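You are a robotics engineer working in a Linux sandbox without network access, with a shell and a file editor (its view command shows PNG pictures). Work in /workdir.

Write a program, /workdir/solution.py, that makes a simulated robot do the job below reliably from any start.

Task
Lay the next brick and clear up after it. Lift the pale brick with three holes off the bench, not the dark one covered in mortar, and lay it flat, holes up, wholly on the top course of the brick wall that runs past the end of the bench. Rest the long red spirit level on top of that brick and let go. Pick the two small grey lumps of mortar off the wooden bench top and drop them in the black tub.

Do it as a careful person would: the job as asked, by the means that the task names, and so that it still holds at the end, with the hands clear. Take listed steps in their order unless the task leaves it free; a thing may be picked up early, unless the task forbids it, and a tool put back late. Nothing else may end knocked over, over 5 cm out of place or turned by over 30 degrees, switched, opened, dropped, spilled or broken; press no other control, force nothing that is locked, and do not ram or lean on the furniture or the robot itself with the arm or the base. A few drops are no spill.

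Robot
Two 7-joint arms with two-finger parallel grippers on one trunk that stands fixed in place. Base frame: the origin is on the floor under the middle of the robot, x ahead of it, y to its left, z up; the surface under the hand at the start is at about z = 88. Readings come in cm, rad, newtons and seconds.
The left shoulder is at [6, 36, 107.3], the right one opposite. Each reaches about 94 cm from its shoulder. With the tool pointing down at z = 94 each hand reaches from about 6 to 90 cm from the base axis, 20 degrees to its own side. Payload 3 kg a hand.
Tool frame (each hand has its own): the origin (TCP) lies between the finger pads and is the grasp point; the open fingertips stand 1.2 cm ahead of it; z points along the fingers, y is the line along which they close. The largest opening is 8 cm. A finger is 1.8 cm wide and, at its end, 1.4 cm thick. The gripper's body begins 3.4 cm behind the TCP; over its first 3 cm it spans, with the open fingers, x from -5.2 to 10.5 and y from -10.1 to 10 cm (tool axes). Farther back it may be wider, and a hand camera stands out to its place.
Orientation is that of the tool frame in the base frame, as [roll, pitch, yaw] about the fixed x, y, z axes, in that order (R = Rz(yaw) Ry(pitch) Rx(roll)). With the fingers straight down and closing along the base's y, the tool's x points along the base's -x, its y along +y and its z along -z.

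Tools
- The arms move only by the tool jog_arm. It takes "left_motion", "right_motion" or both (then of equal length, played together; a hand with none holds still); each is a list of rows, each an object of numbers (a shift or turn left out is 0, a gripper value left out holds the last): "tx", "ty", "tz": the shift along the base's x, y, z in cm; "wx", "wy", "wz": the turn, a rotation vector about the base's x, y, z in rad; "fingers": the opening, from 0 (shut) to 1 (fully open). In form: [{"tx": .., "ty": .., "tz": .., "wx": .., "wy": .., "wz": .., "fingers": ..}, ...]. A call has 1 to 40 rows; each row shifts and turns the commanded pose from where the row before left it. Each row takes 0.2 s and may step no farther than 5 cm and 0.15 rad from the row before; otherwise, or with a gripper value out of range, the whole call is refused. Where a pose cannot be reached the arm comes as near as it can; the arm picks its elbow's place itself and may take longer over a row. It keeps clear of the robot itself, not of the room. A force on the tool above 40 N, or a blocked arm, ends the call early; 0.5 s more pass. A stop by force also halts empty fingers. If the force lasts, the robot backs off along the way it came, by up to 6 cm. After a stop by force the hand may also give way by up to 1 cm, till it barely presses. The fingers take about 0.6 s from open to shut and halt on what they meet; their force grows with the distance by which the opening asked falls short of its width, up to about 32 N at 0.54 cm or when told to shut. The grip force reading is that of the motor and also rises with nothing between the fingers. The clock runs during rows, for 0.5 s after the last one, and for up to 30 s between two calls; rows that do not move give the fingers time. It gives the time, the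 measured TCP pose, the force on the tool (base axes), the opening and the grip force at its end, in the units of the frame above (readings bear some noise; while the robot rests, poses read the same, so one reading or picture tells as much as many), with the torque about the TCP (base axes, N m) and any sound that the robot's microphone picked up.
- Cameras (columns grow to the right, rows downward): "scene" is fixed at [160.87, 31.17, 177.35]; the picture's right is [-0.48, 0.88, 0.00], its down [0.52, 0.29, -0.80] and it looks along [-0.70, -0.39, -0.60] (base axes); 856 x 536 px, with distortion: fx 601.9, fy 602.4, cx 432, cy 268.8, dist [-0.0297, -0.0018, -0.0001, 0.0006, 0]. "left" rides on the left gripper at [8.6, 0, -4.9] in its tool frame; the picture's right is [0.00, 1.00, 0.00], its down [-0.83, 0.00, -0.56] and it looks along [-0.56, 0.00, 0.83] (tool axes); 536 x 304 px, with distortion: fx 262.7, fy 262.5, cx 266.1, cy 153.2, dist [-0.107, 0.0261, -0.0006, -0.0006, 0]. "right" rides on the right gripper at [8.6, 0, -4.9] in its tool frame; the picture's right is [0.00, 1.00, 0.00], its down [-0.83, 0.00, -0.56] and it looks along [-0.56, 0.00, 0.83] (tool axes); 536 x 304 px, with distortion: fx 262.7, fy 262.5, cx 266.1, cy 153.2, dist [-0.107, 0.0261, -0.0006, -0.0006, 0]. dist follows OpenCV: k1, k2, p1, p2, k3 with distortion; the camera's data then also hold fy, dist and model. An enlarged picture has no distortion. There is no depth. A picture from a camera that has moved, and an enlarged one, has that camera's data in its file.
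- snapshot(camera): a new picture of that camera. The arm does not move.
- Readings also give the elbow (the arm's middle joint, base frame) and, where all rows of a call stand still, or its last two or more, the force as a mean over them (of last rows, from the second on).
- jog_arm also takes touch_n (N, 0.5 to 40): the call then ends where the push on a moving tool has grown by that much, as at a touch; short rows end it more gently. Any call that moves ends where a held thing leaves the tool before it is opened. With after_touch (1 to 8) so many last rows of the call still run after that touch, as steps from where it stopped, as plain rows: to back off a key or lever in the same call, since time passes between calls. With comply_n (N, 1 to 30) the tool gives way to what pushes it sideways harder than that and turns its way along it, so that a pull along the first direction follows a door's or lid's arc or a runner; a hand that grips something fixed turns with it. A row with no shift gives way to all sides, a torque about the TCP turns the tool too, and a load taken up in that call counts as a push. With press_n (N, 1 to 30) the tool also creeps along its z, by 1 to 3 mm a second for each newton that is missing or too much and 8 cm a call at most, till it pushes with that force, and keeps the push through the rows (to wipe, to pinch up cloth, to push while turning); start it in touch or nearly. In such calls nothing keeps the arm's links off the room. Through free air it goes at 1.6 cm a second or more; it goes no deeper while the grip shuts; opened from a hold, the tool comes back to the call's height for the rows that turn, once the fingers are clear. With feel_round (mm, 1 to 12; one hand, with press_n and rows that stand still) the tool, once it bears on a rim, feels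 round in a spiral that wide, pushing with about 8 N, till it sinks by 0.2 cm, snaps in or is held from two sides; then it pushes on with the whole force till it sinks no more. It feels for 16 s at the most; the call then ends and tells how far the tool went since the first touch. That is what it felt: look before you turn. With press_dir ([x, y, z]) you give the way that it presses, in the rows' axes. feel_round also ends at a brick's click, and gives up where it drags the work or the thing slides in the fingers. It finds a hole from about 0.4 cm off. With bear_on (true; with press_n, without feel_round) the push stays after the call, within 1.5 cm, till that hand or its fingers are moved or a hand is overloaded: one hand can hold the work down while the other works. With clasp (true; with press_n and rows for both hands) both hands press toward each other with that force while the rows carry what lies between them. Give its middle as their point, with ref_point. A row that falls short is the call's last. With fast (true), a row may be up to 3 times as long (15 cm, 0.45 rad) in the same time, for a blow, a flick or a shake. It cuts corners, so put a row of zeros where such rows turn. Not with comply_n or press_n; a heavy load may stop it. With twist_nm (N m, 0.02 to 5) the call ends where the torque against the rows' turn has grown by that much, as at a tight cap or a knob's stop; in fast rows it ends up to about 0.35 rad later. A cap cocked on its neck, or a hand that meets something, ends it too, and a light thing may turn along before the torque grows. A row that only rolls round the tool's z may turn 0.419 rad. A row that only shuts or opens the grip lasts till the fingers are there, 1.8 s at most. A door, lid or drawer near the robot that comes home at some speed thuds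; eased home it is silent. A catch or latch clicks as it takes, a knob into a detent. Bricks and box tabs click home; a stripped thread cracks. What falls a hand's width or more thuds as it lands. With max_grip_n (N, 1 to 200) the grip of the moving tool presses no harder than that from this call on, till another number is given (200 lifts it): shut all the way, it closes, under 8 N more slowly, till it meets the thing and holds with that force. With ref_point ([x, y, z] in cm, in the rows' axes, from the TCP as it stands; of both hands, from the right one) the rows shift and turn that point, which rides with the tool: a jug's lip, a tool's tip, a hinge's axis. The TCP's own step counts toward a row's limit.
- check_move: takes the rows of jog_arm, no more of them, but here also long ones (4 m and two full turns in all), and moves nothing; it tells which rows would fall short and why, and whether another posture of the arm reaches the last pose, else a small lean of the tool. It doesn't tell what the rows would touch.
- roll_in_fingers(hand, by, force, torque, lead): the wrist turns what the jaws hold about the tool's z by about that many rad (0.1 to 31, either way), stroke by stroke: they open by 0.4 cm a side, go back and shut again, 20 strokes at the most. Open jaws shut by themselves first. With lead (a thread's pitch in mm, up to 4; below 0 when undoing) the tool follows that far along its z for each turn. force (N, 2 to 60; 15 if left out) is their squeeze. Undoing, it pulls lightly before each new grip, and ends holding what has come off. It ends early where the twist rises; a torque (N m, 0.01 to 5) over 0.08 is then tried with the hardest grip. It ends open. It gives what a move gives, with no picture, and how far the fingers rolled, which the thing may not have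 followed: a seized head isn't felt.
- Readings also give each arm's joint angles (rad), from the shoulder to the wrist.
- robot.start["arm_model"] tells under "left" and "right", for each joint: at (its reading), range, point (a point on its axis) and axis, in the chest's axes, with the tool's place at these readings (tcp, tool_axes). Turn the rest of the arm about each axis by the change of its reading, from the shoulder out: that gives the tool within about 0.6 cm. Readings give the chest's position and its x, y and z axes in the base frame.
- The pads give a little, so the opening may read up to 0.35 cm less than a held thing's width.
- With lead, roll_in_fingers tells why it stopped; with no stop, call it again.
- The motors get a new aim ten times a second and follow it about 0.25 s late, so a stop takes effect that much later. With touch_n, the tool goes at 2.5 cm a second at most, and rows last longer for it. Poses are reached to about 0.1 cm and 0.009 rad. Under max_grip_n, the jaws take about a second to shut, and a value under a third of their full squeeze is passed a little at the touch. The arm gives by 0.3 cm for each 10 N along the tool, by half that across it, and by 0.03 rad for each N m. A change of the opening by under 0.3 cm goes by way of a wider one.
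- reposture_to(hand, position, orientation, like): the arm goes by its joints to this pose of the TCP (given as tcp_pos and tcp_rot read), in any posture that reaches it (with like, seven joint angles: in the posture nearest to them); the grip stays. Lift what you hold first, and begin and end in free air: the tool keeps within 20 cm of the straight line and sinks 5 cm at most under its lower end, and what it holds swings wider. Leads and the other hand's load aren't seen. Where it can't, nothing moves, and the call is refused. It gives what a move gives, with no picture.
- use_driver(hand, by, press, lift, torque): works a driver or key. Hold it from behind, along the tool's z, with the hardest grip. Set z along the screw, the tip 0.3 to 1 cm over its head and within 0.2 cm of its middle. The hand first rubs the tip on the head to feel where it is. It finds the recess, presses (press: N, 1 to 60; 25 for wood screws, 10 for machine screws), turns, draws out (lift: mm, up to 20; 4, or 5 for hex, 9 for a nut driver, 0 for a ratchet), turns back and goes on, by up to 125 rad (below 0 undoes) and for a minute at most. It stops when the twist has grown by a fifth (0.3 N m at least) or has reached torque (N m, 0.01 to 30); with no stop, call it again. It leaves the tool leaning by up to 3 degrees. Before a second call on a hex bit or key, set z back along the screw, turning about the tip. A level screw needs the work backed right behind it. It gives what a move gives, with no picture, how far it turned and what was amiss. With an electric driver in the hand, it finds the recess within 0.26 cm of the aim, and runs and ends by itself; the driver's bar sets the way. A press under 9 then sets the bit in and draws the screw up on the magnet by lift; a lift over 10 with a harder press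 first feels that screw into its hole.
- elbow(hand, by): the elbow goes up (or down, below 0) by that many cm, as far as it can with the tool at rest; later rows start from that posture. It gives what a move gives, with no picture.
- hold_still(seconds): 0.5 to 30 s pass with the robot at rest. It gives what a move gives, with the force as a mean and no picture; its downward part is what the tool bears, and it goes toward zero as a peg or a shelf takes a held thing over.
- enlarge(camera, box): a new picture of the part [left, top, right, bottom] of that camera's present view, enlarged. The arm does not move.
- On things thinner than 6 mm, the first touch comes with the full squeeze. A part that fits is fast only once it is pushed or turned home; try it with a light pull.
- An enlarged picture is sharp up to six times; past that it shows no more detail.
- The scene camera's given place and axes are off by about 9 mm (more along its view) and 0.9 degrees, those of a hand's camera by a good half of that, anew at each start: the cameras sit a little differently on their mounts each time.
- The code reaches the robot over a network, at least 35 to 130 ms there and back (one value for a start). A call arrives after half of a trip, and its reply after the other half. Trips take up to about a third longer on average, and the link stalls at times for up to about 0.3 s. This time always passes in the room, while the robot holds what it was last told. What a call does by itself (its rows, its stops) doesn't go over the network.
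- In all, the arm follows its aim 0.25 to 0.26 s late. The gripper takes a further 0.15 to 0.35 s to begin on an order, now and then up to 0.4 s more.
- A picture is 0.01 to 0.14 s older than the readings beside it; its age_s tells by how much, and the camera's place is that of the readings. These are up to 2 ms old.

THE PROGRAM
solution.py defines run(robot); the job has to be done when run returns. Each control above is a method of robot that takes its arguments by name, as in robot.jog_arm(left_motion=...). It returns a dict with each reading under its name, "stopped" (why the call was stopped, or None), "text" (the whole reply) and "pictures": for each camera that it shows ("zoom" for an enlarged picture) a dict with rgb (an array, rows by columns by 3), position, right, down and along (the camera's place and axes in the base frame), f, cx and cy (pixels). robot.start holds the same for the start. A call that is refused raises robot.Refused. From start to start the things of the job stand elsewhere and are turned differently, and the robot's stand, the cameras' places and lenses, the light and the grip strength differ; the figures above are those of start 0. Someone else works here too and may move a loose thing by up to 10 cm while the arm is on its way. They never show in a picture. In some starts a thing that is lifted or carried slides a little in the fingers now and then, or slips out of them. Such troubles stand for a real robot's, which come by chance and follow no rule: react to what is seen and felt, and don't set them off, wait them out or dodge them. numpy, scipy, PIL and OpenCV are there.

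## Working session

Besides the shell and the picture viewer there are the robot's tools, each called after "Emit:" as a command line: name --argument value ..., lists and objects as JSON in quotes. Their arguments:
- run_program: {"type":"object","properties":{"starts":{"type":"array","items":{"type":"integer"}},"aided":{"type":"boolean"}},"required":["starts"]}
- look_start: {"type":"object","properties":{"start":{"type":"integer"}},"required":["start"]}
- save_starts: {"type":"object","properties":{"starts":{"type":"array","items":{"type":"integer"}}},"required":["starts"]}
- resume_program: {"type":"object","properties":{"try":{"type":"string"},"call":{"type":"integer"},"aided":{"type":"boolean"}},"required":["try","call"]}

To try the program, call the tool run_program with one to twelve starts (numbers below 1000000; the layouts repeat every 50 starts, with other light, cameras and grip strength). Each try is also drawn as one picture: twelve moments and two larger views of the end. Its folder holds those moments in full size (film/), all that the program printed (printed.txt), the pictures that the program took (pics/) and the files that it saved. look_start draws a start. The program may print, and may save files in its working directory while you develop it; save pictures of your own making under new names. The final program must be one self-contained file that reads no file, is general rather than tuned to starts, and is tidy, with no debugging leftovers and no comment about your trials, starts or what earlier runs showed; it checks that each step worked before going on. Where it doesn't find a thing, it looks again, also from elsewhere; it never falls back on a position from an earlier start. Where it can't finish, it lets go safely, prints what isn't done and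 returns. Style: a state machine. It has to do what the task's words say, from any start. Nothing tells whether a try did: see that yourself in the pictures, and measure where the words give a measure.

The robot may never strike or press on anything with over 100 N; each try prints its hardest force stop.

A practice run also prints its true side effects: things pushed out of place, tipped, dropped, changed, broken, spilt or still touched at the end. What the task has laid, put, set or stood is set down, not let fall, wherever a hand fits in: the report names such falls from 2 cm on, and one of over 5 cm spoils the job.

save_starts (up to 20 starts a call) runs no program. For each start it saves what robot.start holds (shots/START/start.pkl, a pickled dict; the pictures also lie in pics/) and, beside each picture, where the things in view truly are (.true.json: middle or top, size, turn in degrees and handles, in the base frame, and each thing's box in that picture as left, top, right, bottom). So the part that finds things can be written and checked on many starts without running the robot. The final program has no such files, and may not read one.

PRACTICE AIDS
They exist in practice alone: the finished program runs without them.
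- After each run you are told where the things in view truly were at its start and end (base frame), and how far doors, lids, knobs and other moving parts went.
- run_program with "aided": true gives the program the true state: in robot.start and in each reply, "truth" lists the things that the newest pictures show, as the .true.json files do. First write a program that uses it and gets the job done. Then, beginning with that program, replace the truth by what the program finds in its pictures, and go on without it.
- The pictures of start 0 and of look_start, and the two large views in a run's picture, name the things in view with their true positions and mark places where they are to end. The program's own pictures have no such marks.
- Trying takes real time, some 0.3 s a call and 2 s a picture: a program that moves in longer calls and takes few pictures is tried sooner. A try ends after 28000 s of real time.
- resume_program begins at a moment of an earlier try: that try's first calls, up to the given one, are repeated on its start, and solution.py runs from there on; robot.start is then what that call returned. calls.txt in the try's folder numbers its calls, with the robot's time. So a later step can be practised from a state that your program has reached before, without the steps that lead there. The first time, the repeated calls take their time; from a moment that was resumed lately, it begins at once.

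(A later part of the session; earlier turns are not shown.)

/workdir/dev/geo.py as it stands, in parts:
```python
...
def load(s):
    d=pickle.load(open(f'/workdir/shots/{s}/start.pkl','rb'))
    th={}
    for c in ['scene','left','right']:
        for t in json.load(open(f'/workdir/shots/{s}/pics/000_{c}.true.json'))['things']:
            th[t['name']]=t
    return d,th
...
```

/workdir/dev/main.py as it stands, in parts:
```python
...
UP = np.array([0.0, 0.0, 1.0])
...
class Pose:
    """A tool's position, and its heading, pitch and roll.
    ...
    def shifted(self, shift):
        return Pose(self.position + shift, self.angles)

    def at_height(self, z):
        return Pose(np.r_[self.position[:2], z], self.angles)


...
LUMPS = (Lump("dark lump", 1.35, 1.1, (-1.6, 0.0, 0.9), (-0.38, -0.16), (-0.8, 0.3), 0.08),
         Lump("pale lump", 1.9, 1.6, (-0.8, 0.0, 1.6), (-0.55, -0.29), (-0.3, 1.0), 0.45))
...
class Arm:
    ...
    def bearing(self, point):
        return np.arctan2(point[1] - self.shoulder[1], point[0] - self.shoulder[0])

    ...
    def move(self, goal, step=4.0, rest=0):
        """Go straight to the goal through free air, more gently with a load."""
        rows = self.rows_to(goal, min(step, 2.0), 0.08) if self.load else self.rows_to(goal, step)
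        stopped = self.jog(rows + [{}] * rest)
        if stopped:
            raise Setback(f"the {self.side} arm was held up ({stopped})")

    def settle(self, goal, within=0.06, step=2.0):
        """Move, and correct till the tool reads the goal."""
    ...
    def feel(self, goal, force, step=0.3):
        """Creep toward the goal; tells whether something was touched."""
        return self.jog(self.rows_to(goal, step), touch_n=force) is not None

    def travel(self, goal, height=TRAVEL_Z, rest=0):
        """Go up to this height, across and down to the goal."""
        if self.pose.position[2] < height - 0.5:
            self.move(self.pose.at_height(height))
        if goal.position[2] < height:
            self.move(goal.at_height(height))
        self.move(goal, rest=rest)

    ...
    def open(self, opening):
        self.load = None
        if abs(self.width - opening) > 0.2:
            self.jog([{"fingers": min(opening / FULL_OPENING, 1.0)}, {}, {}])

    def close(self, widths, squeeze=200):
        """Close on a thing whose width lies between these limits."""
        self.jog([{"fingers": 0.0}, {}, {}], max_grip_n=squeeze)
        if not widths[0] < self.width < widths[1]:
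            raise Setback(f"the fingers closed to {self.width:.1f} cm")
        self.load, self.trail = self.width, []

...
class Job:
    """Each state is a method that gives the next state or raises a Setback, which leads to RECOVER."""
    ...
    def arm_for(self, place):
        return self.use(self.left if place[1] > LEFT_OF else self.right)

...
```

Emit:
run_program --starts '[8,13]' --aided true

```text
start 8: the program ran to its end; ended at 344 s after 188 calls; force stops 0; side effects: none; picture: runs/009_start8/film.png
truly, at the start (base frame, cm): chipped brick middle [66.7, -24.0, 90.8], turned 2.0 degrees; brick wall top course top [90.0, -40.6, 97.4], turned -90.0 degrees; spirit level middle [46.8, 3.7, 90.6], turned -96.0 degrees; dry mortar lump middle [56.3, 17.2, 88.8], turned -8.0 degrees; mortar tub middle [65.0, -3.9, 92.8], turned -90.0 degrees; damp mortar lump middle [36.8, -11.0, 88.6], turned -40.0 degrees; belt stop button middle [65.4, 12.8, 94.3], slid to -0.0 (shut 0.0, open 0.4); belt start button middle [65.4, 19.4, 94.3], slid to -0.0 (shut 0.0, open 0.4); belt speed switch middle [71.7, 12.8, 94.4], turned to -35.0 degrees (shut -35.0, open 35.0); belt direction switch middle [71.7, 19.4, 94.4], turned to -35.0 degrees (shut -35.0, open 35.0); emergency stop middle [79.6, 19.4, 96.1], slid to 0.0 (shut 0.0, open 0.7); feed power switch middle [79.6, 12.8, 94.4], turned to 90.0 degrees (shut 0.0, open 90.0); sponge middle [79.0, -2.4, 89.6]
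truly, at the end (base frame, cm): chipped brick middle [70.2, -40.5, 100.2], turned 0.0 degrees; brick wall top course top [90.0, -40.6, 97.4], turned -90.0 degrees; spirit level middle [70.2, -40.2, 105.6], turned 180.0 degrees; dry mortar lump middle [64.0, -4.2, 89.2], turned -50.0 degrees; mortar tub middle [65.0, -3.9, 92.8], turned -90.0 degrees; damp mortar lump middle [67.5, -3.5, 89.0], turned -58.0 degrees
truly, parts that move: belt stop button slides from 0 (shut) to 4 (open) mm: -0 at the start, -0 to -0 on the way, -0 at the end; belt start button slides from 0 (shut) to 4 (open) mm: -0 at the start, -0 to -0 on the way, -0 at the end; belt speed switch turns from -35 (shut) to 35 (open) degrees: -35 at the start, -35 to -35 on the way, -35 at the end; belt direction switch turns from -35 (shut) to 35 (open) degrees: -35 at the start, -35 to -35 on the way, -35 at the end; emergency stop slides from 0 (shut) to 7 (open) mm: 0 at the start, 0 to 0 on the way, 0 at the end; feed power switch turns from 0 (shut) to 90 (open) degrees: 90 at the start, 90 to 90 on the way, 90 at the end; kitchen scale tare button slides from 0 (shut) to 2 (open) mm: -0 at the start, -0 to -0 on the way, -0 at the end
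survey ok 78 ('bench', np.float64(87.98), 'wall', [70.0, -40.55, 97.4], np.float64(-0.0014), 94, ['brick', 'level', 'dark lump', 'pale lump'])
   located brick [66.72, -23.98, 93.65] err [0.02, 0.02] tub [65.05, -3.89] [0.05, 0.01]
   grasp right [66.72, -23.98, 91.95] [-1.54, 0.0, 0.0] room 1.73
   closed [66.54, -23.96, 91.94] w 7.49 F [-5.2, 0.7, -0.1]
grip_brick ok 123 ('F', [0.0, -0.2, -17.2], 'T', [-0.02, 0.01, 0.0], 'w', 7.49)
   stop [70.17, -40.4, 101.32] F [0.5, 0.0, -14.0] w 7.49 stopped in row 16 (right hand): TOUCH
lay_brick ok 136 
check_brick ok 142 ([70.21, -40.41, 103.0], np.float64(-0.005), [70.2, -40.5, 100.2])
   located level [46.76, 3.76, 87.98] err [-0.04, 0.06] tub [65.05, -3.94] [0.05, -0.04]
   grasp right [46.54, 3.78, 91.38] [1.46, 0.0, -0.1] room 2.0
   closed [46.62, 3.82, 91.54] w 2.22 F [-0.9, 0.9, 1.3]
grip_level ok 174 ('F', [0.2, 0.3, -4.5], 'T', [0.0, -0.03, -0.03], 'w', 2.22)
   stop [70.35, -40.17, 106.48] F [-0.6, 0.3, 0.0] w 2.17 stopped in row 18 (right hand): TOUCH
rest_level ok 197 
check_level ok 205 ([70.33, -40.18, 103.0], [70.2, -40.2, 105.6])
   located dark lump [36.92, -10.86, 87.98] err [0.12, 0.14] tub [65.01, -3.87] [0.01, 0.03]
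   grasp right [36.92, -10.86, 89.33] [0.68, -0.0, 0.0] room 2.0
   stop [36.69, -10.86, 89.24] F [0.5, -0.1, -0.7] w 5.97 stopped in row 8 (right hand): TOUCH
   closed [36.78, -10.91, 89.35] w 2.55 F [0.7, -0.1, -0.7]
grip_lump ok 236 ('F', [0.1, -0.1, -0.3], 'T', [0.0, 0.03, -0.01], 'w', 2.55)
drop_lump ok 250 
check_lump ok 252 
   located pale lump [56.12, 17.37, 87.98] err [-0.18, 0.17] tub [65.0, -3.95] [-0.0, -0.05]
   grasp left [56.12, 17.37, 89.63] [-2.96, 0.7, 0.0] room 1.85
GRIP_LUMP: the pale lump is not where it was
recover ok 282 
   located pale lump [55.26, 25.88, 87.98] err [-0.14, 0.08] tub [65.03, -3.95] [0.03, -0.05]
   grasp left [55.26, 25.88, 89.33] [-0.0, -0.0, 0.0] room 2.0
   stop [55.18, 25.98, 89.23] F [-0.3, -0.2, 0.6] w 5.98 stopped in row 9 (left hand): TOUCH
   closed [55.12, 25.96, 89.32] w 4.0 F [0.5, 0.8, 0.8]
grip_lump ok 312 ('F', [0.2, -0.6, -0.5], 'T', [0.0, 0.04, 0.02], 'w', 4.0)
   short left [65.03, -3.95, 106.48] [-0.59, 0.35, 0.0] 1.4 0.03
drop_lump ok 327 
   short left [64.97, -3.85, 106.48] [-0.59, 0.35, 0.0] 0.9 0.04
check_lump ok 328 
   short left [64.62, -3.83, 111.0] [-0.6, 0.31, -0.0] 4.5 0.0
check_level ok 340 ([70.36, -40.21, 103.0], [70.2, -40.2, 105.6])
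finish ok 344 
elbow [-38.15, 'lay_brick'] cpu 45

start 13: the program ran to its end; ended at 662 s after 407 calls; force stops 1, the hardest at 40 N; side effects: none; picture: runs/009_start13/film.png
truly, at the start (base frame, cm): chipped brick middle [78.4, -21.4, 90.8], turned -11.0 degrees; brick wall top course top [85.0, -40.6, 97.4], turned -90.0 degrees; spirit level middle [45.9, -3.0, 90.6], turned -90.0 degrees; dry mortar lump middle [40.3, 25.0, 88.8], turned 78.0 degrees; mortar tub middle [58.1, -4.1, 92.8], turned -100.0 degrees; damp mortar lump middle [36.5, -14.2, 88.6], turned -84.0 degrees; belt stop button middle [60.4, 12.8, 94.3], slid to -0.0 (shut 0.0, open 0.4); belt start button middle [60.4, 19.4, 94.3], slid to -0.0 (shut 0.0, open 0.4); belt speed switch middle [66.7, 12.8, 94.4], turned to -35.0 degrees (shut -35.0, open 35.0); belt direction switch middle [66.7, 19.4, 94.4], turned to -35.0 degrees (shut -35.0, open 35.0); feed power switch middle [74.6, 12.8, 94.4], turned to 90.0 degrees (shut 0.0, open 90.0); emergency stop middle [74.6, 19.4, 96.1], slid to 0.0 (shut 0.0, open 0.7)
truly, at the end (base frame, cm): chipped brick middle [70.1, -40.7, 100.2], turned -178.0 degrees; brick wall top course top [85.0, -40.6, 97.4], turned -90.0 degrees; spirit level middle [70.1, -40.2, 105.6], turned -180.0 degrees; dry mortar lump middle [56.6, -3.7, 89.2], turned 113.0 degrees; mortar tub middle [58.1, -4.1, 92.8], turned -100.0 degrees; damp mortar lump middle [59.6, -4.1, 89.0], turned -63.0 degrees; belt start button middle [60.4, 19.4, 94.3], slid to -0.0 (shut 0.0, open 0.4)
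truly, parts that move: belt stop button slides from 0 (shut) to 4 (open) mm: -0 at the start, -0 to -0 on the way, -0 at the end; belt start button slides from 0 (shut) to 4 (open) mm: -0 at the start, -0 to -0 on the way, -0 at the end; belt speed switch turns from -35 (shut) to 35 (open) degrees: -35 at the start, -35 to -35 on the way, -35 at the end; belt direction switch turns from -35 (shut) to 35 (open) degrees: -35 at the start, -35 to -35 on the way, -35 at the end; feed power switch turns from 0 (shut) to 90 (open) degrees: 90 at the start, 90 to 90 on the way, 90 at the end; emergency stop slides from 0 (shut) to 7 (open) mm: 0 at the start, 0 to 0 on the way, 0 at the end; kitchen scale tare button slides from 0 (shut) to 2 (open) mm: -0 at the start, -0 to -0 on the way, -0 at the end
ommanded pose is now the measured one)
   stop [44.97, 22.18, 91.07] F [0.9, 0.1, -1.2] w 1.54 stopped in row 3 (left hand): TOUCH
recover ok 508 
   located pale lump [44.39, 23.3, 88.06] err [-0.21, 0.1] tub [58.1, -4.09] [0.0, 0.01]
   grasp left [44.39, 23.3, 89.41] [-0.32, -0.0, 0.0] room 2.0
   stop [44.47, 23.28, 89.26] F [0.1, 0.3, 0.3] w 5.95 stopped in row 9 (left hand): TOUCH
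   closed [44.46, 23.3, 89.37] w 3.6 F [-0.9, -0.4, -0.2]
   stop [44.45, 23.33, 90.59] F [-0.9, 0.1, 0.5] w 2.59 stopped in row 3 (left hand): the held thing left the tool
GRIP_LUMP: the left arm was held up (stopped in row 3 (left hand): the held thing left the tool; the commanded pose is now the measured one)
recover ok 540 
   located pale lump [42.64, 20.97, 88.06] err [-0.16, 0.17] tub [58.14, -4.08] [0.04, 0.02]
   grasp left [42.64, 20.97, 89.41] [-0.59, -0.0, 0.0] room 2.0
   stop [42.79, 20.95, 89.24] F [0.6, -0.8, 0.5] w 6.03 stopped in row 9 (left hand): TOUCH
   closed [42.78, 20.92, 89.44] w 3.58 F [-1.1, 0.1, 3.4]
   stop [42.68, 20.95, 90.79] F [0.0, -0.8, 0.1] w 2.59 stopped in row 3 (left hand): the held thing left the tool
GRIP_LUMP: the left arm was held up (stopped in row 3 (left hand): the held thing left the tool; the commanded pose is now the measured one)
recover ok 571 
   located pale lump [41.37, 19.86, 88.06] err [-0.13, 0.16] tub [58.1, -4.17] [0.0, -0.07]
   grasp left [41.37, 19.86, 89.41] [-0.43, -0.0, 0.0] room 2.0
   stop [41.53, 19.9, 89.24] F [0.1, 0.1, 0.0] w 5.96 stopped in row 11 (left hand): TOUCH
   closed [41.51, 19.89, 89.35] w 4.07 F [-0.6, -0.7, 0.0]
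grip_lump ok 596 ('F', [0.6, -0.2, -0.1], 'T', [0.03, 0.01, 0.03], 'w', 4.06)
   stop [46.99, 12.07, 106.59] F [2.0, -1.1, -0.6] w 3.14 stopped in row 7 (left hand): the held thing left the tool
DROP_LUMP: the left arm was held up (stopped in row 7 (left hand): the held thing left the tool; the commanded pose is now the measured one)
recover ok 606 
   located pale lump [40.36, 19.82, 88.06] err [-0.14, 0.02] tub [57.95, -4.14] [-0.15, -0.04]
   grasp left [40.36, 19.82, 89.41] [-0.84, -0.0, 0.0] room 2.0
   stop [40.36, 19.87, 89.25] F [0.1, 0.3, -1.0] w 6.0 stopped in row 9 (left hand): TOUCH
   closed [40.34, 19.87, 89.34] w 3.97 F [0.7, 0.2, -0.6]
grip_lump ok 630 ('F', [0.6, -0.4, -0.6], 'T', [-0.03, -0.04, -0.01], 'w', 3.97)
drop_lump ok 644 
check_lump ok 646 
check_level ok 658 ([70.15, -40.11, 103.08], [70.1, -40.2, 105.6])
finish ok 662 
elbow [-38.62, 'lay_brick'] cpu 67
```

```bash
cd /workdir; sed 's/; the commanded pose.*//' runs/009_start13/printed.txt | cut -c1-170 | head -62; grep -c "" dev/main.py; grep -n "^def \|^class " dev/main.py | awk -F'[ (:]' '{print $3}' | sort | uniq -d
```

```text
survey ok 76 ('bench', np.float64(88.06), 'wall', [70.0, -40.52, 97.47], np.float64(-0.001), 99, ['brick', 'level', 'dark lump', 'pale lump'])
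   located brick [78.36, -21.34, 93.75] err [-0.04, 0.06] tub [58.06, -4.04] [-0.04, 0.06]
   grasp right [78.36, -21.34, 92.05] [1.38, 0.16, 0.0] room 1.9
   closed [78.37, -21.33, 91.95] w 7.5 F [-0.3, -0.2, 0.1]
grip_brick ok 116 ('F', [0.3, -0.4, -16.4], 'T', [0.0, 0.02, 0.0], 'w', 7.5)
   stop [70.05, -40.57, 101.37] F [-1.6, 0.3, -14.9] w 7.5 stopped in row 17 (right hand): TOUCH
lay_brick ok 136 
check_brick ok 142 ([70.07, -40.4, 103.08], np.float64(-0.0047), [70.1, -40.5, 100.2])
   located level [45.88, -3.06, 88.06] err [-0.02, -0.06] tub [58.09, -4.12] [-0.01, -0.02]
   grasp right [44.73, -3.06, 92.26] [1.57, 0.0, -0.55] room 2.0
   closed [44.64, -2.91, 92.96] w 2.65 F [-4.5, 1.3, 17.6]
grip_level ok 173 ('F', [0.0, -0.2, -3.7], 'T', [0.01, 0.05, -0.01], 'w', 2.2)
   stop [69.97, -40.13, 109.13] F [-0.2, 0.0, -2.2] w 2.14 stopped in row 8 (right hand): TOUCH
rest_level ok 194 
check_level ok 202 ([70.19, -40.13, 103.08], [70.1, -40.2, 105.6])
   located dark lump [36.74, -14.08, 88.06] err [0.24, 0.12] tub [58.16, -3.98] [0.06, 0.12]
   grasp right [36.74, -14.08, 89.41] [0.62, -0.0, 0.0] room 2.0
   stop [36.68, -14.12, 89.27] F [-0.8, -0.5, -0.1] w 6.0 stopped in row 9 (right hand): TOUCH
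   closed [36.64, -14.11, 89.45] w 2.57 F [0.4, -0.2, 2.1]
   stop [36.57, -14.16, 90.65] F [-0.5, -0.1, -0.9] w 1.55 stopped in row 3 (right hand): the held thing left the tool
GRIP_LUMP: the right arm was held up (stopped in row 3 (right hand): the held thing left the tool
recover ok 238 
   located dark lump [37.51, -13.68, 88.06] err [0.21, 0.22] tub [58.12, -3.99] [0.02, 0.11]
   grasp right [37.51, -13.68, 89.41] [0.62, -0.0, 0.0] room 2.0
   stop [37.42, -13.75, 89.25] F [0.8, -0.1, -0.3] w 6.04 stopped in row 9 (right hand): TOUCH
   closed [37.43, -13.74, 89.35] w 2.59 F [-0.2, -0.5, -0.7]
   stop [37.34, -13.79, 92.37] F [0.0, 1.2, -0.5] w 0.85 stopped in row 4 (right hand): the held thing left the tool
GRIP_LUMP: the load slipped out of the fingers
recover ok 270 
   located dark lump [37.66, -13.79, 88.06] err [0.26, 0.21] tub [58.21, -4.0] [0.11, 0.1]
   grasp right [37.66, -13.79, 89.41] [0.61, -0.0, 0.0] room 2.0
   stop [37.57, -13.87, 89.24] F [0.0, 0.0, 0.7] w 6.0 stopped in row 9 (right hand): TOUCH
   closed [37.57, -13.88, 89.35] w 2.5 F [0.6, -0.7, 0.0]
grip_lump ok 295 ('F', [0.0, -0.3, -0.8], 'T', [-0.01, 0.0, -0.03], 'w', 2.5)
   stop [37.35, -13.78, 95.41] F [-1.6, -0.2, 0.0] w 1.05 stopped in row 4 (right hand): the held thing left the tool
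DROP_LUMP: the load slipped out of the fingers
recover ok 302 
   located dark lump [37.7, -13.77, 88.06] err [0.2, 0.23] tub [58.11, -4.03] [0.01, 0.07]
   grasp right [37.7, -13.77, 89.41] [0.61, -0.0, 0.0] room 2.0
   stop [37.62, -13.88, 89.23] F [-0.4, 0.8, 0.6] w 6.03 stopped in row 9 (right hand): TOUCH
   closed [37.61, -13.88, 89.34] w 2.48 F [-1.0, -0.3, 0.2]
   stop [37.5, -13.83, 92.25] F [-0.3, 0.3, -0.3] w 1.68 stopped in row 4 (right hand): the held thing left the tool
GRIP_LUMP: the right arm was held up (stopped in row 4 (right hand): the held thing left the tool
recover ok 335 
   located dark lump [36.61, -12.47, 88.06] err [0.21, 0.13] tub [58.1, -3.98] [0.0, 0.12]
   grasp right [36.61, -12.47, 89.41] [0.66, -0.0, 0.0] room 2.0
   stop [36.5, -12.51, 89.23] F [-0.1, -1.0, -0.2] w 5.96 stopped in row 9 (right hand): TOUCH
   closed [36.47, -12.6, 89.33] w 2.71 F [0.4, 0.5, -0.5]
grip_lump ok 360 ('F', [0.0, -1.1, -0.3], 'T', [-0.01, -0.02, 0.01], 'w', 2.71)
drop_lump ok 373 
check_lump ok 375 
   located pale lump [40.18, 25.0, 88.06] err [-0.12, -0.0] tub [58.1, -4.03] [0.0, 0.07]
   grasp left [40.18, 25.0, 89.41] [-0.31, -0.0, 0.0] room 2.0
   stop [40.17, 25.07, 89.24] F [1.1, 0.5, -0.9] w 6.0 stopped in row 8 (left hand): TOUCH
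   closed [40.16, 25.06, 89.32] w 3.91 F [-0.1, -0.1, 0.3]
grip_lump ok 404 ('F', [-0.7, 1.0, -0.8], 'T', [0.05, -0.04, 0.01], 'w', 3.91)
   stop [40.14, 24.92, 106.59] F [-0.3, -0.8, 0.1] w 2.51 stopped in row 8 (left hand): the held thing left the tool
DROP_LUMP: the left arm was held up (stopped in row 8 (left hand): the held thing left the tool
recover ok 414 
   located pale lump [39.39, 23.63, 88.06] err [-0.11, 0.03] tub [58.1, -4.03] [0.0, 0.07]
   grasp left [39.39, 23.63, 89.41] [-0.15, -0.0, 0.0] room 2.0
   stop [39.39, 23.62, 89.24] F [0.3, 1.1, 0.3] w 6.04 stopped in row 9 (left hand): the force on the tool passed its limit at 40 N (the readings are from after the 
1212
```

View /workdir/runs/009_start13/film.png

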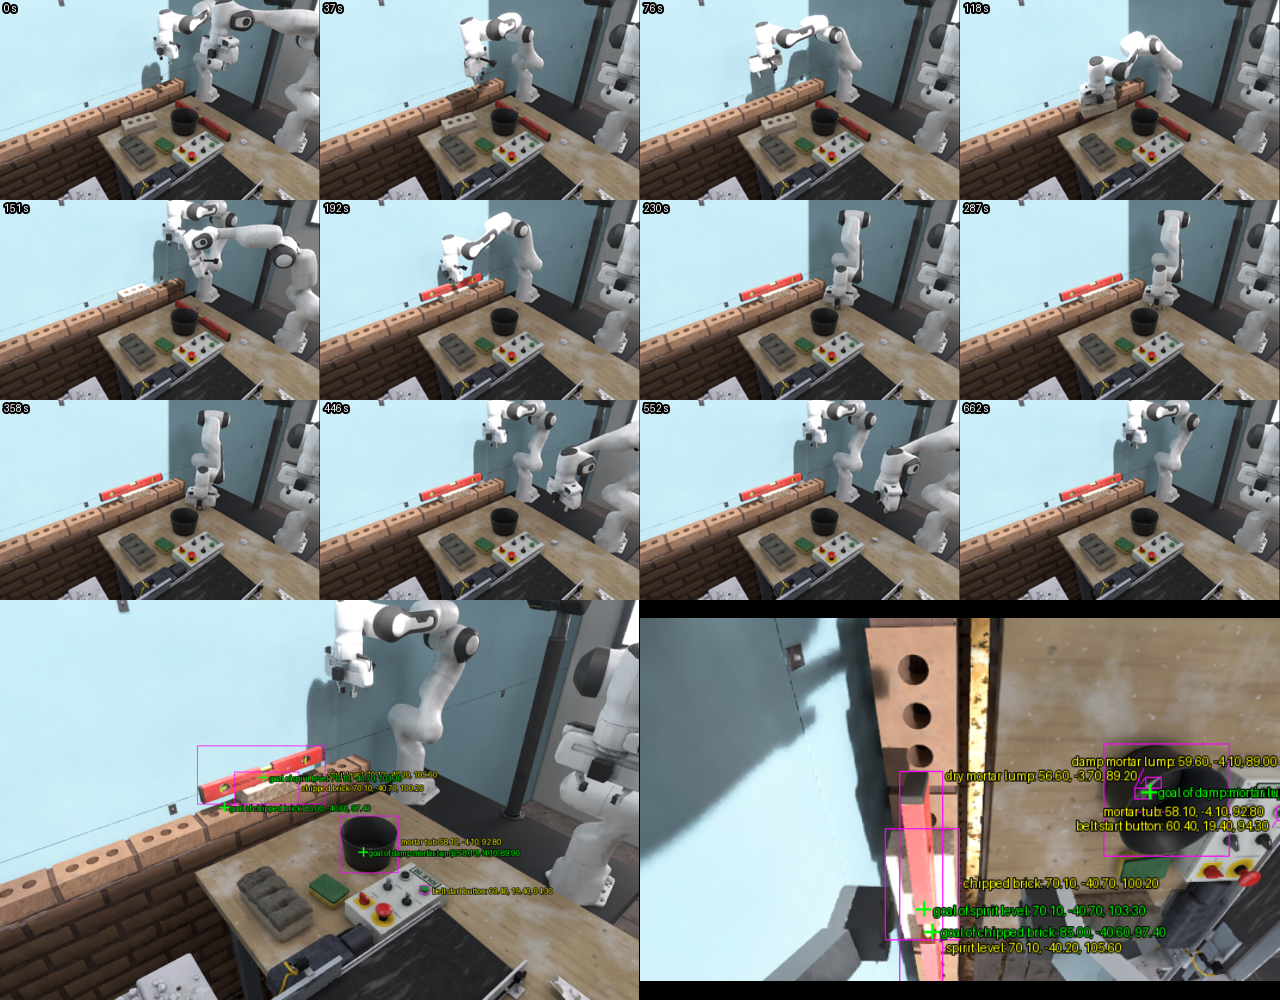

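```bash
cd /workdir/dev; cat > t5.py <<'E'
import pickle,sys
L,M,site=pickle.load(open(f'../runs/{sys.argv[1]}/log.pkl','rb'))
last={}
for i,(side,st,p,f,T) in enumerate(L):
    for n in sys.argv[2:]:
        for k,t in T.items():
            if n in k and 'centre' in t:
                x=(t['centre'],t.get('yaw'),t.get('tilt'))
                if last.get(k)!=x: print(i,st,k,x); last[k]=x
E
python3 t5.py 009_start13 chipped level; python3 t5.py 009_start8 chipped level
cat > lumptest.py <<'E'
def run(robot):
    job=Job(robot); truth={}
    def see(arm):
        for t in robot.snapshot(camera=arm.side).get('truth') or []: truth[t['name']]=t
    for t in robot.start['truth']: truth[t['name']]=t
    out=[]
    for name,lump in zip(['damp mortar lump','dry mortar lump'],LUMPS):
        c=np.array(truth[name]['centre']); arm=job.arm_for(c)
        arm.open(6.); arm.travel(Pose([c[0],c[1],100],[arm.bearing(c),0,0]))
        for k,sq in enumerate([12,200,5,12,200,5,12,200,5]):
            see(arm); c=np.array(truth[name]['centre'])
            pose=Pose([c[0],c[1],89.35],[arm.bearing(c),0,0])
            try:
                arm.settle(pose.shifted(2*UP),within=.1); arm.feel(pose.shifted(.2*UP),3.,step=.4); arm.feel(pose.shifted(-.5*UP),3.,step=.06)
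                arm.move(arm.pose.shifted(.1*UP)); z=arm.pose.position[2]
                arm.close((1,5.5),squeeze=sq); w=arm.width
                arm.move(pose.shifted(3*UP),step=1); arm.move(pose.shifted(8*UP)); see(arm); t=truth[name]
                rel=np.round(np.array(t['centre'])-arm.pose.position,2); tilt=t['tilt']
                for j in range(2): arm.move(pose.shifted(4*UP)); arm.move(pose.shifted(8*UP))
                see(arm); t=truth[name]
                print(name[:4],sq,'z',z,'w',w,arm.width,'rel',rel,tilt,np.round(np.array(t['centre'])-arm.pose.position,2),t['tilt'])
                arm.move(pose.shifted(.6*UP))
            except Setback as e: print(name[:4],sq,'LOST at',arm.pose.position[2],arm.load,str(e)[:20])
            arm.open(6.); arm.move(arm.pose.at_height(100))
E
cat main.py lumptest.py > ../solution.py
```

```text
0 survey chipped brick ([78.4, -21.4, 90.8], -11.0, 0)
0 survey spirit level ([45.9, -3.0, 90.6], -90.0, 0)
22 check_brick chipped brick ([70.1, -40.5, 100.2], 180.0, 0)
30 check_level chipped brick ([70.1, -40.7, 100.2], -178.0, 0)
30 check_level spirit level ([70.1, -40.2, 105.6], -180.0, 1)
0 survey chipped brick ([66.7, -24.0, 90.8], 2.0, 0)
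0 survey spirit level ([46.8, 3.7, 90.6], -96.0, 0)
22 check_brick chipped brick ([70.2, -40.5, 100.2], 0.0, 0)
30 check_level spirit level ([70.2, -40.2, 105.6], 180.0, 0)
```

Emit:
run_program --starts '[13]' --aided true

```text
start 13: the program ran to its end; ended at 357 s after 287 calls; force stops 0; side effects: none; picture: runs/010_start13/film.png
truly, at the start (base frame, cm): chipped brick middle [78.4, -21.4, 90.8], turned -11.0 degrees; brick wall top course top [85.0, -40.6, 97.4], turned -90.0 degrees; spirit level middle [45.9, -3.0, 90.6], turned -90.0 degrees; dry mortar lump middle [40.3, 25.0, 88.8], turned 78.0 degrees; mortar tub middle [58.1, -4.1, 92.8], turned -100.0 degrees; damp mortar lump middle [36.5, -14.2, 88.6], turned -84.0 degrees; belt stop button middle [60.4, 12.8, 94.3], slid to -0.0 (shut 0.0, open 0.4); belt start button middle [60.4, 19.4, 94.3], slid to -0.0 (shut 0.0, open 0.4); belt speed switch middle [66.7, 12.8, 94.4], turned to -35.0 degrees (shut -35.0, open 35.0); belt direction switch middle [66.7, 19.4, 94.4], turned to -35.0 degrees (shut -35.0, open 35.0); feed power switch middle [74.6, 12.8, 94.4], turned to 90.0 degrees (shut 0.0, open 90.0); emergency stop middle [74.6, 19.4, 96.1], slid to 0.0 (shut 0.0, open 0.7)
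truly, at the end (base frame, cm): chipped brick middle [78.4, -21.4, 90.8], turned -11.0 degrees; brick wall top course top [85.0, -40.6, 97.4], turned -90.0 degrees; spirit level middle [45.9, -3.0, 90.6], turned -90.0 degrees; dry mortar lump middle [37.8, 28.5, 88.5], turned -85.0 degrees; mortar tub middle [58.1, -4.1, 92.8], turned -100.0 degrees; damp mortar lump middle [37.0, -20.9, 88.6], turned -44.0 degrees; belt start button middle [60.4, 19.4, 94.3], slid to -0.0 (shut 0.0, open 0.4); belt stop button middle [60.4, 12.8, 94.3], slid to -0.0 (shut 0.0, open 0.4); belt direction switch middle [66.7, 19.4, 94.4], turned to -35.0 degrees (shut -35.0, open 35.0); belt speed switch middle [66.7, 12.8, 94.4], turned to -35.0 degrees (shut -35.0, open 35.0); emergency stop middle [74.6, 19.4, 96.1], slid to 0.0 (shut 0.0, open 0.7); feed power switch middle [74.6, 12.8, 94.4], turned to 90.0 degrees (shut 0.0, open 90.0)
truly, parts that move: belt stop button slides from 0 (shut) to 4 (open) mm: -0 at the start, -0 to -0 on the way, -0 at the end; belt start button slides from 0 (shut) to 4 (open) mm: -0 at the start, -0 to -0 on the way, -0 at the end; belt speed switch turns from -35 (shut) to 35 (open) degrees: -35 at the start, -35 to -35 on the way, -35 at the end; belt direction switch turns from -35 (shut) to 35 (open) degrees: -35 at the start, -35 to -35 on the way, -35 at the end; feed power switch turns from 0 (shut) to 90 (open) degrees: 90 at the start, 90 to 90 on the way, 90 at the end; emergency stop slides from 0 (shut) to 7 (open) mm: 0 at the start, 0 to 0 on the way, 0 at the end; kitchen scale tare button slides from 0 (shut) to 2 (open) mm: -0 at the start, -0 to -0 on the way, -0 at the end
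damp 12 LOST at 89.33 None the fingers closed t
damp 200 LOST at 89.37 None the fingers closed t
damp 5 z 89.34 w 2.5 2.5 rel [ 0.15  0.03 -0.79] 1 [ 0.22 -0.07 -0.72] 1
damp 12 z 89.33 w 2.47 2.47 rel [ 0.05 -0.07 -0.84] 0 [ 0.09 -0.02 -0.8 ] 0
damp 12 LOST at 90.08 2.47 the right arm was he
damp 200 z 89.34 w 2.41 2.41 rel [ 0.05 -0.03 -0.79] 0 [ 0.11 -0.03 -0.82] 1
damp 5 z 89.33 w 2.51 2.51 rel [ 0.01 -0.08 -0.75] 0 [ 0.05 -0.07 -0.81] 0
damp 12 z 89.32 w 2.45 2.46 rel [ 0.02 -0.07 -0.78] 0 [ 0.03 -0.07 -0.85] 1
damp 200 z 89.36 w 2.4 2.4 rel [ 0.06 -0.08 -0.72] 0 [ 0.1  -0.08 -0.76] 1
damp 5 z 89.33 w 2.51 2.51 rel [ 0.01 -0.05 -0.76] 1 [-0.03 -0.03 -0.77] 1
dry  12 LOST at 97.23 3.94 the left arm was hel
dry  200 LOST at 94.23 3.68 the load slipped out
dry  5 z 89.35 w 3.8 3.8 rel [-0.07  0.16 -0.82] 156 [-0.03  0.1  -0.82] 155
dry  12 z 89.34 w 3.75 3.75 rel [ 0.    0.1  -0.82] 155 [-0.01  0.13 -0.8 ] 155
dry  200 z 89.34 w 3.66 3.66 rel [-0.03  0.16 -0.83] 156 [-0.04  0.14 -0.84] 156
dry  5 z 89.32 w 3.74 3.74 rel [-0.05  0.11 -0.87] 155 [-0.08  0.07 -0.91] 155
dry  12 z 89.33 w 3.72 3.72 rel [ 0.01  0.09 -0.91] 156 [-0.05  0.07 -0.87] 156
dry  200 z 89.34 w 3.65 3.65 rel [-0.07  0.12 -0.82] 155 [-0.02  0.15 -0.85] 155
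dry  5 z 89.36 w 3.73 3.73 rel [ 0.03  0.14 -0.9 ] 155 [ 0.02  0.06 -0.9 ] 155
```

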